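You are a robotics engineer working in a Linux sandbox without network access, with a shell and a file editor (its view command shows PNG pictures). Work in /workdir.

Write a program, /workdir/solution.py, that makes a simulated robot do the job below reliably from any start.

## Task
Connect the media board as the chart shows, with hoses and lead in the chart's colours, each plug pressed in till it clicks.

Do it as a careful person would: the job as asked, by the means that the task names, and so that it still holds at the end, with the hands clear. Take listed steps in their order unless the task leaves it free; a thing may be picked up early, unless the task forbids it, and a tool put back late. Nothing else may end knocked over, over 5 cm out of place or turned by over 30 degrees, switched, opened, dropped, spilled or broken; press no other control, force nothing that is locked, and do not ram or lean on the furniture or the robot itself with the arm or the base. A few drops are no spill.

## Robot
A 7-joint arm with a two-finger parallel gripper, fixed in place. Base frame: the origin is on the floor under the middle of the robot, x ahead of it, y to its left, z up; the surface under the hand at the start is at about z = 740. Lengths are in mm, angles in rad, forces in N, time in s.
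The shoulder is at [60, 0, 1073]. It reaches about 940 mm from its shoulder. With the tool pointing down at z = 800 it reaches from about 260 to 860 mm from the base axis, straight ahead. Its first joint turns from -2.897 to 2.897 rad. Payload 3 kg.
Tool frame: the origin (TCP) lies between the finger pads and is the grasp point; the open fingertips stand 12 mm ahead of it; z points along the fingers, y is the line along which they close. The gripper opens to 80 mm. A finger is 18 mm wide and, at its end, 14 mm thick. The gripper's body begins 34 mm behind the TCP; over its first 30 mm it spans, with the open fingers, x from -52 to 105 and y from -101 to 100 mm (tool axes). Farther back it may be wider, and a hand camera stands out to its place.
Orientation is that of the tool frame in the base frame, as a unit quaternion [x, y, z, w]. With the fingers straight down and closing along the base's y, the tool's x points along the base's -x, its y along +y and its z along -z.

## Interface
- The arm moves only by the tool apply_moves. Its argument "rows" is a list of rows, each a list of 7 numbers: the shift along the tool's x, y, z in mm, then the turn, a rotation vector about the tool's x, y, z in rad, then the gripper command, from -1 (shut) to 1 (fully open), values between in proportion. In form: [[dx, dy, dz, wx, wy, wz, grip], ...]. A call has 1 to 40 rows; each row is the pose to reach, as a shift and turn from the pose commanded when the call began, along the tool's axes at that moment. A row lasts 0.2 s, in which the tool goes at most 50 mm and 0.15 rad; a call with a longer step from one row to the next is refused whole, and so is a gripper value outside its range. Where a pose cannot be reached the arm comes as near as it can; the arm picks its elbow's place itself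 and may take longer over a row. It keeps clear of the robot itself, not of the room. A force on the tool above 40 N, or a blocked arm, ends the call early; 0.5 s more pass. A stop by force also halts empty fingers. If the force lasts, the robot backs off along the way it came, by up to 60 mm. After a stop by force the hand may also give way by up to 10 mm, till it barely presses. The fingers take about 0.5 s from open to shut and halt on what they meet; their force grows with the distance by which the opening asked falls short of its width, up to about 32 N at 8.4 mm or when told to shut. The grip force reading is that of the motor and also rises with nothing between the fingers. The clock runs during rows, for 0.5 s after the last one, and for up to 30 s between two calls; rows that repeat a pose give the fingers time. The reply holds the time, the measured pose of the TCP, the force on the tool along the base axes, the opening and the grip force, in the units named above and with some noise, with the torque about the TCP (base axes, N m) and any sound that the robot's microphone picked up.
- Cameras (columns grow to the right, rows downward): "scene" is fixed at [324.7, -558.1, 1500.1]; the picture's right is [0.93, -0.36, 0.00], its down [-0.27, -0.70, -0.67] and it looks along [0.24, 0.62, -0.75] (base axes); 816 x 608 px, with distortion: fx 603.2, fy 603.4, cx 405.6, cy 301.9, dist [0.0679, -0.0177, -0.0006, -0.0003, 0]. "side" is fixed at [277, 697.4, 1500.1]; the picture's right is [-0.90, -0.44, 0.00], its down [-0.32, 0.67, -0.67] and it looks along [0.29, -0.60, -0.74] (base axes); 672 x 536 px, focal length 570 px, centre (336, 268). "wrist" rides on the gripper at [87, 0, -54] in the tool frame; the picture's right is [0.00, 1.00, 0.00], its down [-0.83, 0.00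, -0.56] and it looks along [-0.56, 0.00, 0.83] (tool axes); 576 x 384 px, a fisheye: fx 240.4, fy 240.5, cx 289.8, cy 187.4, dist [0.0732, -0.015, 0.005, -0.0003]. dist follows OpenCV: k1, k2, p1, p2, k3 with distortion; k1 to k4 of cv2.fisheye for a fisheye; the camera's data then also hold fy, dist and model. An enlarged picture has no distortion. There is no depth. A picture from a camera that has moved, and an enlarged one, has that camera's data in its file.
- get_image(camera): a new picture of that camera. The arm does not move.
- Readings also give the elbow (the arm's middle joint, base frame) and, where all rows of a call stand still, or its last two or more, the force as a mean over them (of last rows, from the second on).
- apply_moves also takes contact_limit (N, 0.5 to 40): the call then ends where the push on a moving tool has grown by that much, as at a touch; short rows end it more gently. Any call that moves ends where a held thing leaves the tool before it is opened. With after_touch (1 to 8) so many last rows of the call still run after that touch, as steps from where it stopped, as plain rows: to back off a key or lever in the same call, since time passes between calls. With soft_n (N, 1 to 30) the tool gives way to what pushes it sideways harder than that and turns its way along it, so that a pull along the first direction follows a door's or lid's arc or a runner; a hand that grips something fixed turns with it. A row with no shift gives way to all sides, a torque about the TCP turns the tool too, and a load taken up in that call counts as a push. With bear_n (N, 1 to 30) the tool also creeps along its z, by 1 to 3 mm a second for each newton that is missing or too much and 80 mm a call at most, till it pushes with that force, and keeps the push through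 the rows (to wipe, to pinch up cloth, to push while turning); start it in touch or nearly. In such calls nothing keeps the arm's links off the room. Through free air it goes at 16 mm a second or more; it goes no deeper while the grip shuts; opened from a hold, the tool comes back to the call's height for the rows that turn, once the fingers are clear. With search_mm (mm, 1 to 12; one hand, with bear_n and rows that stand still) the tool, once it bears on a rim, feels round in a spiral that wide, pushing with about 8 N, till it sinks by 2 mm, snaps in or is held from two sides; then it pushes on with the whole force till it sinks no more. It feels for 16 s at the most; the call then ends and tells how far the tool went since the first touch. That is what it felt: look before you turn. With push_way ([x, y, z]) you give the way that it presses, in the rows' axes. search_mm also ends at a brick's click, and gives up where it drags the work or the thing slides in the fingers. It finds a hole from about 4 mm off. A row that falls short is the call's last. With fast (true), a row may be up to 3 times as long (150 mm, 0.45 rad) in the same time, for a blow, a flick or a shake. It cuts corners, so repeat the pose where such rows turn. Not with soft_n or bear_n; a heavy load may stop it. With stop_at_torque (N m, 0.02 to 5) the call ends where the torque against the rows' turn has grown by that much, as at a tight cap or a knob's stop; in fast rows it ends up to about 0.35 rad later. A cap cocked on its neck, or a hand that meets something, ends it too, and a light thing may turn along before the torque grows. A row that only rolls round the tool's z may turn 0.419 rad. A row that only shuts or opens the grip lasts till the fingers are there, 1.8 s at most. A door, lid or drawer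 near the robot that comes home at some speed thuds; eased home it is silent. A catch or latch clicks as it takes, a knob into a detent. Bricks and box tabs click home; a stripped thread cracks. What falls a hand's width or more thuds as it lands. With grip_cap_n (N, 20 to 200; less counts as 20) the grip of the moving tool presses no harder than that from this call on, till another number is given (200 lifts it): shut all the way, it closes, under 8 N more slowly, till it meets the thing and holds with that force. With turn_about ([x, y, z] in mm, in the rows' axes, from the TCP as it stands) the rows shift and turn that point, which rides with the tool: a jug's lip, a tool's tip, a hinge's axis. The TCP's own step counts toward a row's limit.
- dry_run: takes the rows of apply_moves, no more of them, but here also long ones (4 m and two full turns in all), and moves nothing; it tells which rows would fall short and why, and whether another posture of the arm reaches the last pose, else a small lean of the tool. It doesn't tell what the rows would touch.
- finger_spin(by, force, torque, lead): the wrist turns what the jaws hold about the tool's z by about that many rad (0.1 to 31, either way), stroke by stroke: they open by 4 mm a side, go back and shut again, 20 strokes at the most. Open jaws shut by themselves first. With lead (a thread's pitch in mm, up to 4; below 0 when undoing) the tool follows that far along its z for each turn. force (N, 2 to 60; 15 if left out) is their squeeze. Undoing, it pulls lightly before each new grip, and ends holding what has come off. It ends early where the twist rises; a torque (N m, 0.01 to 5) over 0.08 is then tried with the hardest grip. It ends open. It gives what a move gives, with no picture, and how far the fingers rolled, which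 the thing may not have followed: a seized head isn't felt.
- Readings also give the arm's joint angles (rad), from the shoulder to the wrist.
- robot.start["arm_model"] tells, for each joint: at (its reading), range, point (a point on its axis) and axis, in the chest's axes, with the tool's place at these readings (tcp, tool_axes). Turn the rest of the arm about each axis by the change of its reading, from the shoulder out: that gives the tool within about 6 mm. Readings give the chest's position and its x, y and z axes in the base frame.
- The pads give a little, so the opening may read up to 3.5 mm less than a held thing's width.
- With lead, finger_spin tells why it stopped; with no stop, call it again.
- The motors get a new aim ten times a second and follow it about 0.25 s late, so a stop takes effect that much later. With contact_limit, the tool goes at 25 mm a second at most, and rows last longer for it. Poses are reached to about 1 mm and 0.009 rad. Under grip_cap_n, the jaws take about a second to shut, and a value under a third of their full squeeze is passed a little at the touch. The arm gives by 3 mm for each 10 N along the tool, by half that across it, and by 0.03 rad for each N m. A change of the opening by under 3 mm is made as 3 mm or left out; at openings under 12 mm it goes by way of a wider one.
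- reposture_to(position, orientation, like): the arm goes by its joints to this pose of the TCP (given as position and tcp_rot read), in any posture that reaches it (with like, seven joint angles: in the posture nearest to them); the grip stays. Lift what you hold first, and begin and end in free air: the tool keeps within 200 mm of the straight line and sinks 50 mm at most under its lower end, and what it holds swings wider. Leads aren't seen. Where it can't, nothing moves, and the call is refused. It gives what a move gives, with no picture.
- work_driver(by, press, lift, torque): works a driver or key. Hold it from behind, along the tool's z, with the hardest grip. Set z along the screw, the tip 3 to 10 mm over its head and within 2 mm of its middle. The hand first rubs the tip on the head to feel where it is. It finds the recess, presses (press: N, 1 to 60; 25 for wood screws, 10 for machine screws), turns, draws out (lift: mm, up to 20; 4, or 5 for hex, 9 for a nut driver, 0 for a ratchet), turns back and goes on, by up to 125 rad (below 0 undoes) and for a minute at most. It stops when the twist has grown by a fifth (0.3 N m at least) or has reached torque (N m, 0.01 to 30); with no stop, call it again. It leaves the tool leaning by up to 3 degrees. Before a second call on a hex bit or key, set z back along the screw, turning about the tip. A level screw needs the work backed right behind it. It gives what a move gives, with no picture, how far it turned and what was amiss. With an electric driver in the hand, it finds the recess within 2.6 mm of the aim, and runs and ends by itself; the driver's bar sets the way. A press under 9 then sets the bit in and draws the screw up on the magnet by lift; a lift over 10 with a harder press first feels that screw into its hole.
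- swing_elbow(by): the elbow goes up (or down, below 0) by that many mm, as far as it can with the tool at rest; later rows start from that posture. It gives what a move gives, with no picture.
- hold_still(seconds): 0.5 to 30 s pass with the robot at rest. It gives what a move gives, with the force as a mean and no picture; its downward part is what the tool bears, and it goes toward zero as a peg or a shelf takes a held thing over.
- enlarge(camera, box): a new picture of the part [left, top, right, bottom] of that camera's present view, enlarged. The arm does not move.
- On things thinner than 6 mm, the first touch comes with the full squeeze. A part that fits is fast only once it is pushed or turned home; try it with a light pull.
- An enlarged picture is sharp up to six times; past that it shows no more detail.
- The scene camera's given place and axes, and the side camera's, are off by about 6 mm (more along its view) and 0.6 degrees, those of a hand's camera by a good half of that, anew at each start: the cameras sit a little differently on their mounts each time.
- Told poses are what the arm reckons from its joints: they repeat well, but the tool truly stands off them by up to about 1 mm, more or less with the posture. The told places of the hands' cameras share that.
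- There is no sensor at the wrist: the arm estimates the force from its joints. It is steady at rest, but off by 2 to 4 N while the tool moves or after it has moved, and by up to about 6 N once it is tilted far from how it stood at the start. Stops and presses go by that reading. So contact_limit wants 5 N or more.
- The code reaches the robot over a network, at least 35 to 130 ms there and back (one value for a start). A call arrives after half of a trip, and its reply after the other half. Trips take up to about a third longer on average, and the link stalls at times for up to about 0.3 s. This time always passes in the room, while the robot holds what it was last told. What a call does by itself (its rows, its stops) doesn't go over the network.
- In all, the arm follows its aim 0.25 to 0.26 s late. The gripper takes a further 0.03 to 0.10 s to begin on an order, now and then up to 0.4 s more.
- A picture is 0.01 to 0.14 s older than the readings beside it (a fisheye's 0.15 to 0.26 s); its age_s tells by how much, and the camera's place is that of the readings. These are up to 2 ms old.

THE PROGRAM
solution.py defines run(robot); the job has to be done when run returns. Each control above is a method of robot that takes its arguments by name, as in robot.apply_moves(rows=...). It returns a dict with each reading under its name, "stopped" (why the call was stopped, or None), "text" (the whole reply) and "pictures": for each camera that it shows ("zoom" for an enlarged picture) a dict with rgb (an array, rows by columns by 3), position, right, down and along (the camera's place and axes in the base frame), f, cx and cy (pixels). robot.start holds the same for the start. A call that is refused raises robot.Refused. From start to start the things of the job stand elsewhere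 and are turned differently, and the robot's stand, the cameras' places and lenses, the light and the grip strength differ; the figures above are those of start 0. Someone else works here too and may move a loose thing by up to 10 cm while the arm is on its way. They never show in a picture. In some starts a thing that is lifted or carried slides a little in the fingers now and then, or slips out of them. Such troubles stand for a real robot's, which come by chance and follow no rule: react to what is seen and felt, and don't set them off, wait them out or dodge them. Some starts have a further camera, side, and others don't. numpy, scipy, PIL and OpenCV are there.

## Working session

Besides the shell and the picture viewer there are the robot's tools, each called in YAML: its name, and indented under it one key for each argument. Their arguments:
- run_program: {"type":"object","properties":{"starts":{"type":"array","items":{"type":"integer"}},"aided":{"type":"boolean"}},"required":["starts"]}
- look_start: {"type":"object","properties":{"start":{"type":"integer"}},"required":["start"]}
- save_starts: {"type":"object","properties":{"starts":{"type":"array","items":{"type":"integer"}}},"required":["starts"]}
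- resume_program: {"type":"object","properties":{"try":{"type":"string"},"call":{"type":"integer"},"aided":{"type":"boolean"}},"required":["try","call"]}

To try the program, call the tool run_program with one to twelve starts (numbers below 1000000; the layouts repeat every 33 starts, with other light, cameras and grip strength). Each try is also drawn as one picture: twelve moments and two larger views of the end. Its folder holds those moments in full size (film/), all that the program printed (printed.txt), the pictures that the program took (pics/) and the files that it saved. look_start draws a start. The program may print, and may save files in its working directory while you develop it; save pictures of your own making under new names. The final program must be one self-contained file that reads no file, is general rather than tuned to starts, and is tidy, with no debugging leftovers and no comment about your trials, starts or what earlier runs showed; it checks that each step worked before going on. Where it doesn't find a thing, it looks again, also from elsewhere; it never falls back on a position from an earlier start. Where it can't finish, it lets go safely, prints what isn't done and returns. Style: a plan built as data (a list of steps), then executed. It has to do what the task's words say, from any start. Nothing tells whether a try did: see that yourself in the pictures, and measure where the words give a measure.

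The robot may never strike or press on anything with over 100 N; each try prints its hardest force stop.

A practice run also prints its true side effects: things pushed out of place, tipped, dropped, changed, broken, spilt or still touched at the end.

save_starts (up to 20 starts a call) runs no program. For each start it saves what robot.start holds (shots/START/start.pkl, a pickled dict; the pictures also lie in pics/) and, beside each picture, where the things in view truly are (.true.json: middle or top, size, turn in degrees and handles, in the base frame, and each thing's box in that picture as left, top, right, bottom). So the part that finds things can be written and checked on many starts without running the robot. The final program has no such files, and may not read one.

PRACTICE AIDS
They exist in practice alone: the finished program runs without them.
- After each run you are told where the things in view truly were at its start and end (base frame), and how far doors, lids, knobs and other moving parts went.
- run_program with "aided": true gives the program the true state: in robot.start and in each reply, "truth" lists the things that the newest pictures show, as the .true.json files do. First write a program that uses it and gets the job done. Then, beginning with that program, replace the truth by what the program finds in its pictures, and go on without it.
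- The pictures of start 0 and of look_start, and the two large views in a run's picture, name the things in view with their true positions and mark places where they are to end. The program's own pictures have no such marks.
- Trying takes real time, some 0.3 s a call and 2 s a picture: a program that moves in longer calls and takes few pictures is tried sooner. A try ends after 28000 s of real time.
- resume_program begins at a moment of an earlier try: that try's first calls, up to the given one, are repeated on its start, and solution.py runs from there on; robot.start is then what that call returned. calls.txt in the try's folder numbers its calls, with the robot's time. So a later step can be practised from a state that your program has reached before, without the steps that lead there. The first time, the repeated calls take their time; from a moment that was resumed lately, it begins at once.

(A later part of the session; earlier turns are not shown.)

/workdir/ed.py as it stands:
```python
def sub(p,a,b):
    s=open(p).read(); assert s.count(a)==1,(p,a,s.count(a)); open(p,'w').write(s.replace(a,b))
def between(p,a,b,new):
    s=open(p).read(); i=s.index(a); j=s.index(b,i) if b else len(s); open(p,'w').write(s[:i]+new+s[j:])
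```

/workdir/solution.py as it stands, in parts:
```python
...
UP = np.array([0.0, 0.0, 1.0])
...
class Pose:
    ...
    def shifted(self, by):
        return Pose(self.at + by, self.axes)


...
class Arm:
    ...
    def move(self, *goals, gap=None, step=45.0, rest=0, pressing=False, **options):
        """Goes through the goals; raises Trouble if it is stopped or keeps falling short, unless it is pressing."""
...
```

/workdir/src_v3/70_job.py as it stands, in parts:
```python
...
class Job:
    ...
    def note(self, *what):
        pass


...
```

```bash
cd /workdir && cat src/70_job.py
```

```text
# ---------------------------------------------------------------- the job

PLAN = [
    Step('blue', 'filter in', 53, tail=153), Step('blue', 'supply cold', -15, mate='filter in'),
    Step('red', 'switch out', 67, tail=148), Step('red', 'supply warm', -5, mate='switch out'),
    Step('black', 'switch sig', 24, tail=165), Step('black', 'supply alarm', -20, mate='switch sig'),
    Step('yellow', 'valve in', 45, tail=130), Step('yellow', 'supply gas', 0, mate='valve in'),
    Step('blue', 'torch cold', 63, tail=157), Step('blue', 'filter out', 30, mate='torch cold'),
    Step('red', 'switch in', 43, tail=138), Step('yellow', 'torch gas', 58, tail=148),
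    Step('red', 'torch warm', 40, mate='switch in'), Step('yellow', 'valve out', 15, mate='torch gas'),
]
# The places at which a plug's tip feels for the bore: distance and direction from the aim.
FEELS = [(0, 0)] + [(2, angle) for angle in range(0, 360, 60)] + [(3.5, angle) for angle in range(0, 360, 45)]
# The pushes that press a plug home: how far the yielding arm aims past the rim, and how it tilts the plug.
PRESSES = [(18, 0, 0), (22, 0, 0), (23, -2, 0), (23, 2, 0), (24, 0, 1.5), (24, 0, -1.5), (25, -4, 0), (25, 4, 0),
           (28, 0, 0), (28, -2, 0)]
LOOKING_HEIGHT = 245.0
TRIES, ROUNDS = 5, 3


class Job:
    def __init__(self, robot):
        self.robot = robot
        self.arm = Arm(robot)
        self.board = None
        self.way_back = []
        self.tried = []
        self.drift = np.zeros(3)

    def find_board(self):
        arm = self.arm
        fit, frame = max((spot_board(View(picture)) for picture in self.robot.start['pictures'].values()),
                         key=lambda found: found[0])
        stations = [(600, 100), (550, 350), (550, -200)]
        if frame:
            stations.insert(0, frame.at[:2] - 110 * unit(frame.at[:2]))
        for x, y in stations:
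            arm.move(upright([x, y, BENCH_HEIGHT + 350], 0), rest=2)
            fit, frame = spot_board(arm.overview())
            if fit > 0.5 and self.measure_board(frame):
                return
        raise Trouble('the board was not found')

    def measure_board(self, frame):
        sightings = []
        for place, heading, lean, target in (((-70, -190, 200), 70, 0, -115), ((-70, -115, 170), 0, 22, -115),
                                             ((-50, -20, 200), -50, 0, -115), ((-50, 20, 200), 60, 0, 115),
                                             ((-130, 115, 190), 0, -12, 115), ((-90, 190, 200), -50, 0, 115)):
            pose = upright(place, heading)
            pose = frame @ Pose(pose.at, turn([0, 1, 0], lean) @ pose.axes)
            if not self.arm.reaches(pose):
                pose = frame @ upright(place, heading)
            self.arm.move(pose, rest=2)
            view = self.arm.look(frame.outer([0, target, SOCKET_TOP]), 115)
            sightings += [(view, socket, view.project(ring)) for socket, ring in name_rings(ring_centres(view, frame), frame)]
        if len(sightings) < 24:
            return False
        mount, frame, misfit = adjust_board(sightings, frame)
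        if misfit > 1.0:
            return False
        self.arm.mount, self.board = mount, Board(frame)
        return True

    def travel(self, goal, **options):
        """Takes the empty hand to a pose. If a joint's stop is in the way, the arm is lifted and unwound first."""
        arm, board = self.arm, self.board
        try:
            arm.move(*route(board, arm.aim, goal), **options)
        except OutOfReach:
            self.note('NOTE untangle', arm.joints)
            arm.move(arm.pose.shifted(UP * shortfall(arm.pose.at[2] - board.frame.at[2], 260)), pressing=True)
            arm.unwind(self.rest_pose())
            arm.move(*route(board, arm.aim, goal), **options)

    def rest_pose(self):
        """The hand upright, high over the open bench."""
        place = self.board.frame.outer([-200, 0, 340])
        return upright(place, azimuth(place))

    def stand(self, station):
        """Takes the empty hand to an upright pose in free air, and untwists the arm there if it can."""
        self.travel(station, gap=80, rest=2)
        if self.arm.twisted():
            with suppress(self.robot.Refused):
                self.arm.unwind(station)

    def views_of(self, target, radius):
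        """Two wrist pictures of a place, from left and right of the line from the robot to it."""
        heading = azimuth(target)
        places = [target + turn(UP, heading) @ [-85, aside, 0] for aside in (100, -100)]
        views = []
        for place in sorted(places, key=lambda place: norm(place - self.arm.pose.at)):
            place = np.clip(norm(place[:2]), 400, 770) * unit(place[:2])
            self.stand(upright([*place, self.board.frame.at[2] + LOOKING_HEIGHT], heading))
            views.append(self.arm.look(target, radius))
        return views

    def sightings(self, step):
        """Looks at one place after another for the step's plug; yields the views and the plugs that may be it."""
        board = self.board
        y = SOCKETS[step.mate or step.socket][1]
        if step.mate:
            likely = [(*board.frame.inner(board.hoses[step.mate][-1])[:2], 85, 65)]
            others = [(x, y + aside, 125, 80) for x in (-170, 50) for aside in (130, -130)]
        else:
            likely = sorted(((-170, middle, 175, 23) for middle in (280, -30, -340)), key=lambda zone: -zone[1] * y)
            others = [(0, middle, 150, 75) for middle in (300, 0, -300)]
        found = False
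        for zone in likely + others:
            if found and zone in others:
                return
            x, y, half, top = zone
            views = self.views_of(board.frame.outer([x, y, top / 3]), min(half + 35, 170))
            plugs = Sight(views, step.colour).plugs(board.frame, (max(x - half, BENCH[0]), y - half, 5), (x + half, y + half, top),
                                                    board.unlikely)
            self.note('plugs', views, plugs, step)
            plugs = [plug for plug in plugs if self.belongs(step, plug)]
            found = found or bool(plugs)
            yield views, plugs

    def belongs(self, step, plug):
        """Whether a plug of the right colour can be the one that the step needs."""
        board = self.board
        if plug.fit < (0.61 if step.colour == 'black' else 0.55):
            return False
        if any(norm(plug.at - board.plug_in(socket).at) < 20 for socket in board.seated):
            return False
        if not step.mate:
            return True
        out = plug.at - board.mouth(step.mate)
        last = sum(other.colour == step.colour and other.socket not in board.seated for other in PLAN) == 1
        return norm(out) < 300 if last else norm(out) < 255 and unit(out) @ plug.axis > 0.1 and plug.axis[2] < -0.25

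    def feasible(self, options, ways_of, leeway):
        """The first of the (grasp, views) options that the arm can carry out, with its way onward."""
        arm, board = self.arm, self.board
        refused = []
        for grasp, views in options:
            if len(refused) > 7 or any(grasp.is_like(other) for other in refused):
                continue
            approach = [*route(board, arm.aim, above(grasp.pose, 70))[::2], grasp.pose]
            clear = (way for way in ways_of(grasp) if all(min(board.clearance(pose, 15)) > 4 for pose in way[1:-1]))
            way = arm.easiest(approach, clear, leeway, 0.2)
            if way:
                return grasp, views, way
            self.note('unreachable', round(grasp.cost), leeway)
            refused.append(grasp)
        return None

    def ranked(self, step, seen, holds, limit=np.inf):
        """(grasp, views) options for the plugs seen, best first; what has failed before comes later."""
        options = [(grasp, views) for plug, views, clutter in seen
                   for grasp in grasps(self.board, step, plug, clutter, holds)]
        for (grasp, _), other in itertools.product(options, self.tried):
            if norm(grasp.plug.at - other.plug.at) < 10:
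                grasp.cost += 40 if grasp.is_like(other) else 20
        return sorted((option for option in options if option[0].cost < limit), key=lambda option: option[0].cost)

    def choose(self, step, choosy):
        """Finds the step's plug, and picks a grasp and a way to the socket; if choosy, only one with room to spare."""
        board = self.board

        def to_socket(grasp):
            planner = second_way if step.mate else first_lead_way if step.colour == 'black' else first_hose_way
            return (planner(board, step, grasp, seat) + [seat] for seat in seats(board, step, grasp.held, step.heading))

        holds = [hold for hold in FLAT_HOLDS if seats(board, step, fingertip_hold(*hold), step.heading)]
        seen = []
        for views, plugs in self.sightings(step):
            here = [(plug, views, board.clutter(views, plug.at, plug, step.colour)) for plug in plugs]
            choice = self.feasible(self.ranked(step, here, holds, 50), to_socket, 0.12)
            if choice:
                return choice
            seen += here
        if not seen:
            raise Trouble('its plug was not found')
        options = self.ranked(step, seen, holds, 70 if choosy else 115)
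        self.note('costs', [round(option[0].cost) for option in options[:6]])
        for leeway in [0.05] if choosy else [0.05, -0.25]:
            choice = self.feasible(options, to_socket, leeway)
            if choice:
                return choice
        self.draw_clear(step, seen)
        raise Trouble('its plug had to be moved clear first')

    def draw_clear(self, step, seen):
        """Takes a plug that lies too tight with a steep hold, and brings it over a better place."""
        board = self.board
        candidates = filter(None, (self.ranked(step, [sighting], STEEP_HOLDS) for sighting in seen))
        for options in sorted(candidates, key=lambda options: options[0][0].cost):
            plug = options[0][0].plug
            places = clear_places(board, step, plug)
            middle = np.mean([place.at for place in places], axis=0)
            clutter = board.clutter(self.views_of(middle, 170), middle, plug, step.colour)
            places = best_places(board, step, plug, places, clutter)
            choice = self.feasible(options, lambda grasp: [clearing_way(grasp, place) for place in places], 0.02)
            if choice:
                grasp, views, way = choice
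                self.take(step, grasp, views)
                self.carry(way[:-1])
                self.way_back = way[-2:]
                return
        self.nudge(max((plug for plug, _, _ in seen), key=lambda plug: plug.fit))

    def nudge(self, plug):
        """Slides a plug that no hold reaches away from the board, under the shut fingertips."""
        arm, board = self.arm, self.board
        pose = nudging_pose(board, plug)
        if min(board.clearance(pose, 0)) < 1:
            raise Trouble('its plug lies where it cannot be reached')
        y = board.frame.inner(plug.at)[1]
        away = board.toward(180 if abs(y) < PLATE[3] else 120 * np.sign(y))
        self.travel(pose.shifted(40 * UP), gap=0)
        self.lower(pose.shifted(-2 * UP))
        arm.move(arm.pose.shifted(50 * away), step=5, bear_n=7, pressing=True)
        self.note('down', pose)

    def lower(self, pose):
        """Brings the hand down the last bit, stopping at a touch; tells whether it got there."""
        self.arm.move(above(pose, 3), step=6, contact_limit=10, pressing=True)
        self.note('lower', pose)
        self.arm.move(pose, step=1.5, contact_limit=8, pressing=True)
        return norm(self.arm.pose.at - pose.at) < 5

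    def take(self, step, grasp, views):
        """Checks from close by that the plug is still there, and grips it."""
        arm, board = self.arm, self.board
        self.travel(above(grasp.pose, 70), gap=OPEN_GAP, rest=2)
        close = arm.look(grasp.plug.at, 55)
        plug = Sight([*views, close], step.colour).refine(grasp.plug, board.unlikely)
        near = Sight([close], step.colour).score(plug.at[None], plug.axis[None], 1.2)[0]
        self.note('plugs', [*views, close], [plug], step)
        self.note('near', round(near, 2), round(grasp.cost), round(heading_and_lean(grasp.pose)[0]), round(np.degrees(np.arccos(grasp.held.axis[2]))))
        if near < 0.45:
            raise Trouble('its plug is no longer where it was seen')
        self.tried.append(grasp)
        plug = board.settled(plug)
        pose = holding(grasp.held, plug.at, plug.axis, grasp.pose.axes[:, 1])
        arm.move(above(pose, 22))
        if not self.lower(pose):
            self.note('down', pose)
            raise Trouble('the hand met something beside the plug')
        self.note('down', pose)
        arm.move(arm.aim, gap=0)
        if not self.holds():
            raise Trouble('the fingers did not get the plug')
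        self.way_back = [above(pose, 1)]

    def holds(self, least=11.5):
        """Whether the fingers are shut on a plug's body, or on anything that is at least so thick."""
        return self.arm.grip == -1 and least < self.arm.gap < 16.5

    def carry(self, way):
        """Moves the held plug along a way, and keeps the way back."""
        arm = self.arm
        try:
            self.note('carry', way)
            arm.move(*way, step=30, rest=2)
        finally:
            got = np.argmin([norm(pose.at - arm.pose.at) + 2 * angle_between(pose, arm.pose) for pose in way])
            self.way_back = way[got::-1] + self.way_back
            if not self.holds():
                raise Trouble('the plug slipped out of the fingers')

    def plug_in_hand(self, step, held):
        """Measures where the plug sits in the fingers."""
        arm = self.arm
        view = arm.look(arm.pose.outer(held.at + 3 * held.axis), 33)
        view.pose = arm.eye @ arm.mount
        seen = Sight([view], step.colour).held(held)
        self.note('held', view, seen, held, step)
        return Plug(seen.at * [1, 0.7, 1], unit(seen.axis * [1, 0, 1]), seen.fit)

    def enter(self, seat):
        """Sets the held plug's tip into the socket, feeling round if it lands on the rim.

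        Gives the pose with the tip level with the rim and over the bore, or None if the bore is not found.
        The bore draws the yielding arm to its middle; that drift is kept, to aim better next time.
        """
        arm, facing = self.arm, turn(UP, heading_and_lean(seat)[0])
        rim = seat.shifted((TIP_END - BODY_HALF) * UP + facing @ self.drift)
        self.note('bias', rim, facing)
        arm.move(rim.shifted(7 * UP), step=15)
        for reach, angle in FEELS:
            aim = rim.shifted(reach * facing @ toward(angle))
            arm.move(aim.shifted(3.5 * UP), step=5)
            reply = arm.move(aim.shifted(-5.5 * UP), step=3, rest=1, pressing=True)
            self.note('feel', rim, (reach, angle), reply)
            if arm.pose.at[2] < rim.at[2] - 2:
                off = (arm.pose.at - rim.at) * [1, 1, 0]
                self.drift = np.clip(self.drift + 0.5 * off @ facing, -1.5, 1.5)
                return rim.shifted(off)
        return None

    def press(self, rim, socket):
        """Presses the entered plug home, rocking it a little if it sticks; tells whether it clicked."""
        arm = self.arm
        lever = rim.at - self.board.mouth(socket) - 4 * UP
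        for depth, pitch, roll in PRESSES:
            rock = turn(rim.axes[:, 1], pitch) @ turn(np.cross(rim.axes[:, 1], UP), roll)
            aim = Pose(rim.at - depth * UP + rock @ lever - lever, rock @ rim.axes)
            reply = arm.move(aim, step=3, rest=1, pressing=True)
            self.note('press', rim, (depth, pitch, roll), reply)
            clicked = 'snap' in reply['text']
            sunk = rim.at[2] - arm.pose.at[2]
            jammed = sunk < 4 or (sunk < 8 and norm((arm.pose.at - aim.at)[:2]) > 2)
            if clicked or jammed or reply['stopped'] or arm.force[2] > 33:
                break
        arm.move(arm.pose, step=4, pressing=True)
        return clicked

    def insert(self, step, held):
        """Presses the held plug, which is over its socket, in till it clicks."""
        arm, board = self.arm, self.board
        heading = azimuth(arm.aim.axes[:, 1] @ board.frame.axes) - 90
        for _ in range(3):
            held = self.plug_in_hand(step, held)
            ways = ([seat.shifted(OVER * UP), seat, seat.shifted(-10 * UP)]
                    for seat in seats(board, step, held, heading, spread=90, leans=(0, 2, 4)))
            way = arm.easiest([], ways, -0.1, 0.04)
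            if not way:
                raise Trouble('the plug has turned too far in the fingers')
            over, seat, _ = way
            if angle_between(arm.aim, over) > 20:
                arm.move(arm.aim.shifted(35 * UP), over.shifted(35 * UP), over, step=20)
            self.note('seat', round(azimuth(seat.axes[:, 1]) - 90), np.degrees(seat.axes @ held.axis)[:2], np.array(board.clearance(seat, 22)), round(board.hose_clearance(seat, 22, step.mate), 0), self.drift[:2])
            rim = self.enter(seat)
            if rim and self.press(rim, step.socket):
                return
            arm.move(over, step=5, rest=2)
            if not self.holds():
                break
        raise Trouble('the plug did not click')

    def connect(self, step, choosy):
        """Fetches the step's plug, presses it home and draws the hand back."""
        arm = self.arm
        grasp, views, way = self.choose(step, choosy)
        self.take(step, grasp, views)
        self.carry(way[:-1])
        self.insert(step, grasp.held)
        self.way_back = []
        self.board.seat(step)
        arm.move(arm.aim, gap=OPEN_GAP, pressing=True)
        back = arm.aim.shifted(-70 * arm.aim.axes[:, 2])
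        arm.move(back, back.shifted(20 * UP - 50 * back.axes[:, 2]))
        self.note('done', step)

    def let_go(self):
        """Puts a held plug back where it came from, or else as low as it can; opens the fingers and lifts them."""
        arm, board = self.arm, self.board
        way, self.way_back = self.way_back, []
        if self.holds(least=2) and len(way) > 1:
            try:
                arm.move(*way[:-1], step=30)
                self.lower(way[-1])
            except Trouble:
                self.note('NOTE way back failed')
                low = arm.pose
                while min(board.clearance(low.shifted(-10 * UP), OPEN_GAP)) > 8:
                    low = low.shifted(-10 * UP)
                arm.move(low, step=10, contact_limit=10, pressing=True)
        arm.move(arm.pose, gap=max(arm.gap, OPEN_GAP), pressing=True)
        arm.move(above(arm.pose, shortfall(board.height_over(arm.pose.at), 90)), pressing=True)

    def carry_out(self, step):
        """Does a step, trying it anew after trouble."""
        self.tried = []
        for attempt in range(TRIES):
            if step.socket in self.board.seated or (step.mate and step.mate not in self.board.seated):
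                return
            try:
                self.connect(step, choosy=not (attempt or step.mate))
            except (Trouble, self.robot.Refused) as trouble:
                print(f'{step.socket}: {trouble}.')
                self.note('TROUBLE', step.socket, trouble, self.arm.gap)
                self.let_go()

    def inspect(self):
        """Looks from the front whether each plug that has clicked is still home."""
        board = self.board
        self.stand(self.rest_pose())
        for side in (-1, 1):
            views = []
            for aside in (-1, 0, 1):
                pose = upright([-130, side * 113 + aside * 60, 175], 0)
                pose = Pose(pose.at, turn(UP, -25 * aside) @ turn([0, 1, 0], -22) @ pose.axes)
                self.travel(board.frame @ pose, gap=80, rest=2)
                views.append(self.arm.look(board.frame.outer([-20, side * 110, SOCKET_TOP]), 115))
            for socket in list(board.seated):
                if SOCKETS[socket][1] * side > 0 and not board.looks_seated(socket, views):
                    print(f'{socket}: the plug is no longer home.')
                    self.note('NOTE not home', socket)
                    board.unseat(socket)

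    def remaining_steps(self):
        """The steps still to do. A first plug whose other end is seated is handled as a second one."""
        seated = self.board.seated if self.board else {}
        mates = {step.mate: step.socket for step in PLAN if step.socket in seated}
        return [replace(step, mate=mates.get(step.socket, step.mate)) for step in PLAN if step.socket not in seated]


def run(robot):
    job = Job(robot)
    try:
        job.find_board()
        job.note('board')
        for _ in range(ROUNDS):
            if job.remaining_steps():
                for step in job.remaining_steps():
                    job.carry_out(step)
                job.inspect()
        job.travel(job.rest_pose())
    except (Trouble, robot.Refused) as trouble:
        print(f'Stopped early: {trouble}.')
    missing = [step.socket for step in job.remaining_steps()]
    print('Not connected: ' + ', '.join(missing) + '.' if missing else 'All plugs have clicked and are home.')
```

```bash
cd /workdir && cat src/50_plugs.py && cat sm.py fl.py && cp -r src src_v5
```

```text
# ---------------------------------------------------------------- finding plugs and hoses

# A plug along its axis, from the middle of its body: collar end, body, tip end.
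COLLAR_END, BODY_HALF, TIP_END = -22.0, 11.82, 24.92
BODY_RADIUS = 7.55
HOSE_LENGTH = 256.0
HOSE_RADII, LEAD_RADII = (3.94, 4.48, 3.0), (2.97, 4.4, 2.2)


@dataclass
class Plug:
    """The middle of a plug's body, its axis toward the tip, and how well it fits the pictures (0..1)."""
    at: np.ndarray
    axis: np.ndarray
    fit: float = 1.0

    @property
    def tip(self):
        return self.at + TIP_END * self.axis

    @property
    def collar(self):
        return self.at + COLLAR_END * self.axis


def directions(count):
    """Unit vectors spread evenly over the sphere."""
    z = 1 - (2 * np.arange(count) + 1) / count
    angle = np.arange(count) * np.pi * (3 - np.sqrt(5))
    return np.column_stack([np.sqrt(1 - z * z) * np.cos(angle), np.sqrt(1 - z * z) * np.sin(angle), z])


def contrast(one, other, half):
    """The difference of two samples' colours, from 0 to 1; it is 0.5 where they are half apart."""
    apart = norm(one[..., :3] - other[..., :3])
    return apart / (apart + half)


def climb(merit, plug, slacks, last_slack):
    """The plug of the highest merit(at, axis, slack) near this one, by a random search that narrows down."""
    random = np.random.default_rng(0)
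    mean, cover = np.concatenate([plug.at, 18 * plug.axis]), (1.25 * slacks[0]) ** 2 * np.eye(6)
    for slack in slacks:
        tries = random.multivariate_normal(mean, cover, 160)
        tries[:, 3:] = 18 * unit(tries[:, 3:])
        best = tries[np.argsort(-merit(tries[:, :3], tries[:, 3:] / 18, slack))[:16]]
        cover = 0.3 * cover + 0.7 * (best - mean).T @ (best - mean) / len(best)
        mean = best.mean(0)
    at, axis = mean[None, :3], unit(mean[None, 3:])
    return Plug(at[0], axis[0], float(merit(at, axis, last_slack)[0]))


class Sight:
    """What some views tell about the plugs and hoses of one colour."""
    BODY, TIP, COLLAR, HOSE = range(4)

    def __init__(self, views, colour):
        self.views = views
        lead = colour == 'black'
        self.radii = tip, collar, hose = LEAD_RADII if lead else HOSE_RADII
        colours = (colour, 'steel', colour, colour) if lead else (colour, 'brass', 'steel', colour)
        self.layers = []
        for view in views:
            rgb = cv2.GaussianBlur(view.balanced(), (0, 0), 0.6)
            looks = {name: likeness(rgb, name) for name in set(colours)}
            self.layers.append(np.dstack([np.sqrt(rgb + 0.02), *(looks[name] for name in colours)]).astype(np.float32))
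        # Points of the outline: part, place along and across the axis, radius of the rim they lie on, outward normal.
        half = ([(self.BODY, along, BODY_RADIUS, 0, 0, 1) for along in (-9, -3, 3, 9)]
                + [(self.BODY, end * BODY_HALF, 6, 4.8, end, 0) for end in (-1, 1)]
                + [(self.TIP, along, tip, 0, 0, 1) for along in (17, 21.5)]
                + [(self.TIP, TIP_END, 0.8, tip - 1.6, 1, 0)]
                + [(self.COLLAR, -19.5, collar, 0, 0, 1)]
                + [(self.HOSE, along, hose, 0, 0, 1) for along in (-27, -33)])
        outline = np.array(half, float)
        self.outline = np.vstack([outline, outline * [1, 1, -1, 1, 1, -1]])

    def score(self, at, axis, slack, near=None):
        """How well plugs with these middles and axes fit the views, with outlines allowed to be slack mm off."""
        part, along, across, rim, out_along, out_across = self.outline.T
        part = part.astype(int)
        share = (part[:, None] == np.arange(4)) / np.maximum(np.bincount(part, minlength=4), 1)
        total, weights = np.full(len(at), 0.1), 0.2
        for view, layers in zip(self.views, self.layers):
            seen = view.shows(at if near is None else near, 12)
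            if not seen.any():
                continue
            ray = unit(at - view.pose.at)[:, None]
            away = np.sum(axis[:, None] * ray, -1)
            side = unit(np.cross(axis[:, None], ray))
            ahead = np.cross(ray, side)
            edge = (at[:, None] + along[:, None] * axis[:, None] + across[:, None] * side
                    + (out_along * rim * np.abs(away))[..., None] * ahead)
            out = out_along[:, None] * ahead + out_across[:, None] * side
            sharp = contrast(view.sample(edge - slack * out, layers), view.sample(edge + slack * out, layers), 0.12)
            core = view.sample(edge - 2 * out, layers)[:, np.arange(len(part)), 3 + part]
            beyond = (np.abs(along) - BODY_HALF) * np.sqrt(1.0001 - away ** 2) - 6 * away * np.sign(along)
            hidden = np.maximum(ramp(beyond, 1, -1) * (part != self.BODY), ~view.shows(edge))
            sharp, core = sharp + hidden * (0.35 - sharp), core + hidden * (0.55 - core)
            fit = np.prod(((0.1 + sharp @ share) * (0.15 + 0.85 * core @ share)) ** [0.45, 0.25, 0.15, 0.15], axis=1)
            total, weights = total + seen * np.sqrt(fit), weights + seen
        return (total / weights) ** 2

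    def refine(self, plug, penalty):
        """The best fitting plug near this one; penalty(at, axis) is taken off the fit."""
        def merit(at, axis, slack):
            return self.score(at, axis, slack, plug.at) - penalty(at, axis)
        return climb(merit, plug, np.geomspace(2.0, 0.5, 12), 1.2)

    def held(self, expected):
        """The plug between the fingers; the one view and the plugs are in the tool frame."""
        view, layers = self.views[0], self.layers[0]
        tip, collar, _ = self.radii
        # Edges clear of the fingers: part, place along and across the axis, place toward the camera (with the end
        # face hidden, and with it showing), outward normal, weight.
        half = np.array([(self.TIP, along, tip, 0, 0, 0, 1, 1) for along in (14, 16, 18, 20, 21)]
                        + [(self.COLLAR, along, collar, 0, 0, 0, 1, 1) for along in (-16, -18, -20)]
                        + [(self.BODY, along, BODY_RADIUS, 0, 0, 0, 1, 0.8) for along in (7, 10)]
                        + [(self.TIP, TIP_END, 0.5, tip - 1.5, 1.5 - tip, 1, 0, 2),
                           (self.TIP, TIP_END - 0.8, tip - 0.7, 0, 0, 0.55, 0.83, 1),
                           (self.BODY, BODY_HALF, 1.5, 7.4, tip - 0.3, 1, 0, 1.5),
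                           (self.BODY, BODY_HALF, 4.7, 5.8, -5.8, 1, 0, 1),
                           (self.BODY, BODY_HALF, 6.2, 4.1, -4.1, 1, 0, 1),
                           (self.BODY, -BODY_HALF, 1.5, 7.4, 4.1, -1, 0, 2),
                           (self.BODY, -BODY_HALF, 5.5, 5.0, -5.0, -1, 0, 1),
                           (self.COLLAR, COLLAR_END, collar - 0.8, 2.5, -2.5, -1, 0, 1)])
        edges = np.vstack([half, half * [1, 1, -1, 1, 1, 1, -1, 1]])
        part, along, _, hidden, showing, out_along, _, weight = edges.T

        def merit(at, axis, slack):
            side = unit(np.cross(axis, view.pose.at - at))
            front = np.cross(side, axis)
            facing = out_along * (np.sum((view.pose.at - at) * axis, 1)[:, None] - along) > 0
            axes = np.stack([axis, side], 1)
            edge = at[:, None] + edges[:, 1:3] @ axes + np.where(facing, showing, hidden)[..., None] * front[:, None]
            out = edges[:, 5:7] @ axes
            sharp = sum(contrast(view.sample(edge - reach * out, layers), view.sample(edge + reach * out, layers), 0.2)
                        for reach in (slack, slack / 2)) / 2
            core = view.sample(edge - 1.5 * out, layers)[:, np.arange(len(part)), 3 + part.astype(int)]
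            return ((sharp * (0.6 + 0.4 * core)) @ weight / weight.sum()
                    - 0.05 * np.maximum(0, np.abs(at[:, 1]) - 1) - 0.5 * np.maximum(0, np.abs(axis[:, 1]) - 0.03)
                    - 0.001 * norm(at - expected.at) - 0.03 * norm(axis - expected.axis))

        places = expected.at + grid(np.arange(-9, 9.1, 0.75), [0], np.arange(-9, 9.1, 0.75)).reshape(-1, 3)
        starts = []
        for pitch in range(-42, 43, 7):
            axis = turn([0, 1, 0], pitch) @ expected.axis
            merits = merit(places, np.tile(axis, (len(places), 1)), 1.0)
            starts.append(Plug(places[merits.argmax()], axis, merits.max()))
        starts = sorted(starts, key=lambda plug: -plug.fit)[:3]
        return max((climb(merit, start, np.geomspace(0.8, 0.16, 16), 0.3) for start in (expected, *starts)),
                   key=lambda plug: plug.fit)

    def volume(self, points):
        """For a 3D array of points: how much each looks like each part, and like the inside of a body."""
        flat = points.reshape(len(points), -1, 3)
        parts, solid, count = 0.0, 1.0, 1e-3
        for view, layers in zip(self.views, self.layers):
            seen = view.shows(flat)
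            if seen.any():
                size = max(1, int(6 * view.lens['f'] / np.median(view.pose.inner(flat[seen])[:, 2])))
                body = cv2.blur(layers[..., 3], (size, size))
                thick = cv2.erode(body, cv2.getStructuringElement(cv2.MORPH_ELLIPSE, (size, size)))
                values = view.sample(flat, np.dstack([layers[..., 3:], thick]))
                parts, count = parts + values[..., :4] * seen[..., None], count + seen
                solid = solid * np.where(seen, 0.1 + 0.9 * values[..., 4], 1.0)
        if np.isscalar(count):
            raise Trouble('the place is in none of the pictures')
        return (parts / count[..., None]).reshape(-1, 4), (solid ** (1 / np.maximum(count, 1)) * (count > 0.5)).ravel()

    def plugs(self, frame, low, high, penalty, most=8):
        """The plugs with their middles in a box of the frame, best first."""
        cell, border = 3.0, 33.0
        points = grid(*(np.arange(a - border, b + border + cell, cell) for a, b in zip(low, high)))
        parts, solid = self.volume(frame.outer(points))
        strides = np.array([points.shape[1] * points.shape[2], points.shape[2], 1])
        points = points.reshape(-1, 3)
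        seeds = np.flatnonzero((solid > 0.6) & np.all((points >= low) & (points <= high), axis=1))
        if not len(seeds):
            return []
        axes = directions(300)
        rough = np.ones((len(seeds), len(axes)), np.float32)
        for part, along in ((self.BODY, -8), (self.BODY, 8), (self.TIP, 20), (self.COLLAR, -18), (self.HOSE, -29)):
            rough *= 0.1 + parts[:, part][seeds[:, None] + np.rint(axes * along / cell).astype(int) @ strides]
        picked = np.flatnonzero(rough > 0.25)
        if not len(picked):
            return []
        seed, way = np.unravel_index(picked[np.argsort(-rough.ravel()[picked])[:20000]], rough.shape)
        at, axis = frame.outer(points[seeds[seed]]), axes[way] @ frame.axes.T
        scores = self.score(at, axis, 2.5) - penalty(at, axis)
        found = []
        while len(found) < most and scores.max() > 0.3:
            best = scores.argmax()
            found.append(self.refine(Plug(at[best], axis[best]), penalty))
            scores[(norm(at - at[best]) < 14) & (axis @ axis[best] > 0)] = 0
        found.sort(key=lambda plug: -plug.fit)
        return [plug for n, plug in enumerate(found) if all(norm(plug.at - other.at) > 12 for other in found[:n])]
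import sys,glob,re
for d in sorted(sum((glob.glob('/workdir/runs/%s*'%a) for a in sys.argv[1:]),[])):
    try: L=open(d+'/log.txt').read().split('\n')
    except Exception: print(d,'no log'); continue
    done=[l for l in L if 'DONE' in l]; print('==',d.split('/')[-1],L[0][:40],'done',len(done),done[-1] if done else '')
    n=0; ck=[]; un=0; bang=0
    for l in L:
        if 'DONE' in l: n+=1; bang=0
        m=re.search(r'held v\d+ fit (\S+) tip along (\S+) n (\S+) y (\S+) pitch (\S+)',l); k=re.search(r'near (\S+) (\S+)',l)
        if ' check ' in l: ck.append('/'.join(l.split()[-2:])); continue
        if 'unreachable' in l: un+=1; continue
        if un>2: print('  [%d] unreachable x%d'%(n,un))
        un=0
        if l.startswith('    ') and '!!' not in l: continue
        if '!!' in l:
            bang+=1
            if bang>3: continue
        if ('TROUBLE' in l or '!!' in l or 'Error' in l or re.search('press (2[5-9])|feel 2 (0|180)|feel 3.5 0',l) or 'NOTE' in l or (m and (float(m[1])<.55 or abs(float(m[2]))>3 or abs(float(m[3]))>5 or abs(float(m[5]))>9)) or (k and (float(k[1])<.55 or float(k[2])>45))): print('  [%d]'%n,l[:170])

import sys,re
for run in sys.argv[1:]:
    print('==',run); acc=''
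    for l in open(f'/workdir/runs/{run}/log.txt'):
        l=l.rstrip()
        m=re.search(r' (feel|press) (.*?) \[(.*?)\] \[.*?\] \[(.*?)\]',l)
        if m: acc+=' %s(%s)z%s%s'%(m[1][0],m[2],m[3].split()[2],'!' if 'snap' in l else ''); continue
        if l.startswith('      leeway'): acc+=' L'+l.split()[1]; continue
        if acc: print('     ',acc[:260]); acc=''
        if re.search(r'plugs \w+ \[\d+, \d+, \d+\]| check | costs \[\]|^  *File|^$',l): continue
        if ' plugs ' in l: l=' | '.join(x for i,x in enumerate(l.split(' | ')) if i==0 or float(x[:4])>.5)
        print(re.sub(r'(?<=\S)  +',' ',l)[:170])
```

```bash
cd /workdir && python3 - <<'E'
from ed import *
sub('src/70_job.py',"""        self.note('down', pose)

    def lower(""","""        self.note('down', pose)
        arm.move(arm.pose.shifted(20 * UP), pressing=True)

    def lower(""")
sub('sm.py',"float(m[1])<.55 or abs","float(m[1])<.45 or abs")
E
./b.sh MAXTR=10; tail -3 solution.py
```

```text
        _run(robot)
    except Exception: _log(traceback.format_exc()[-700:])
MAXTR=10
```

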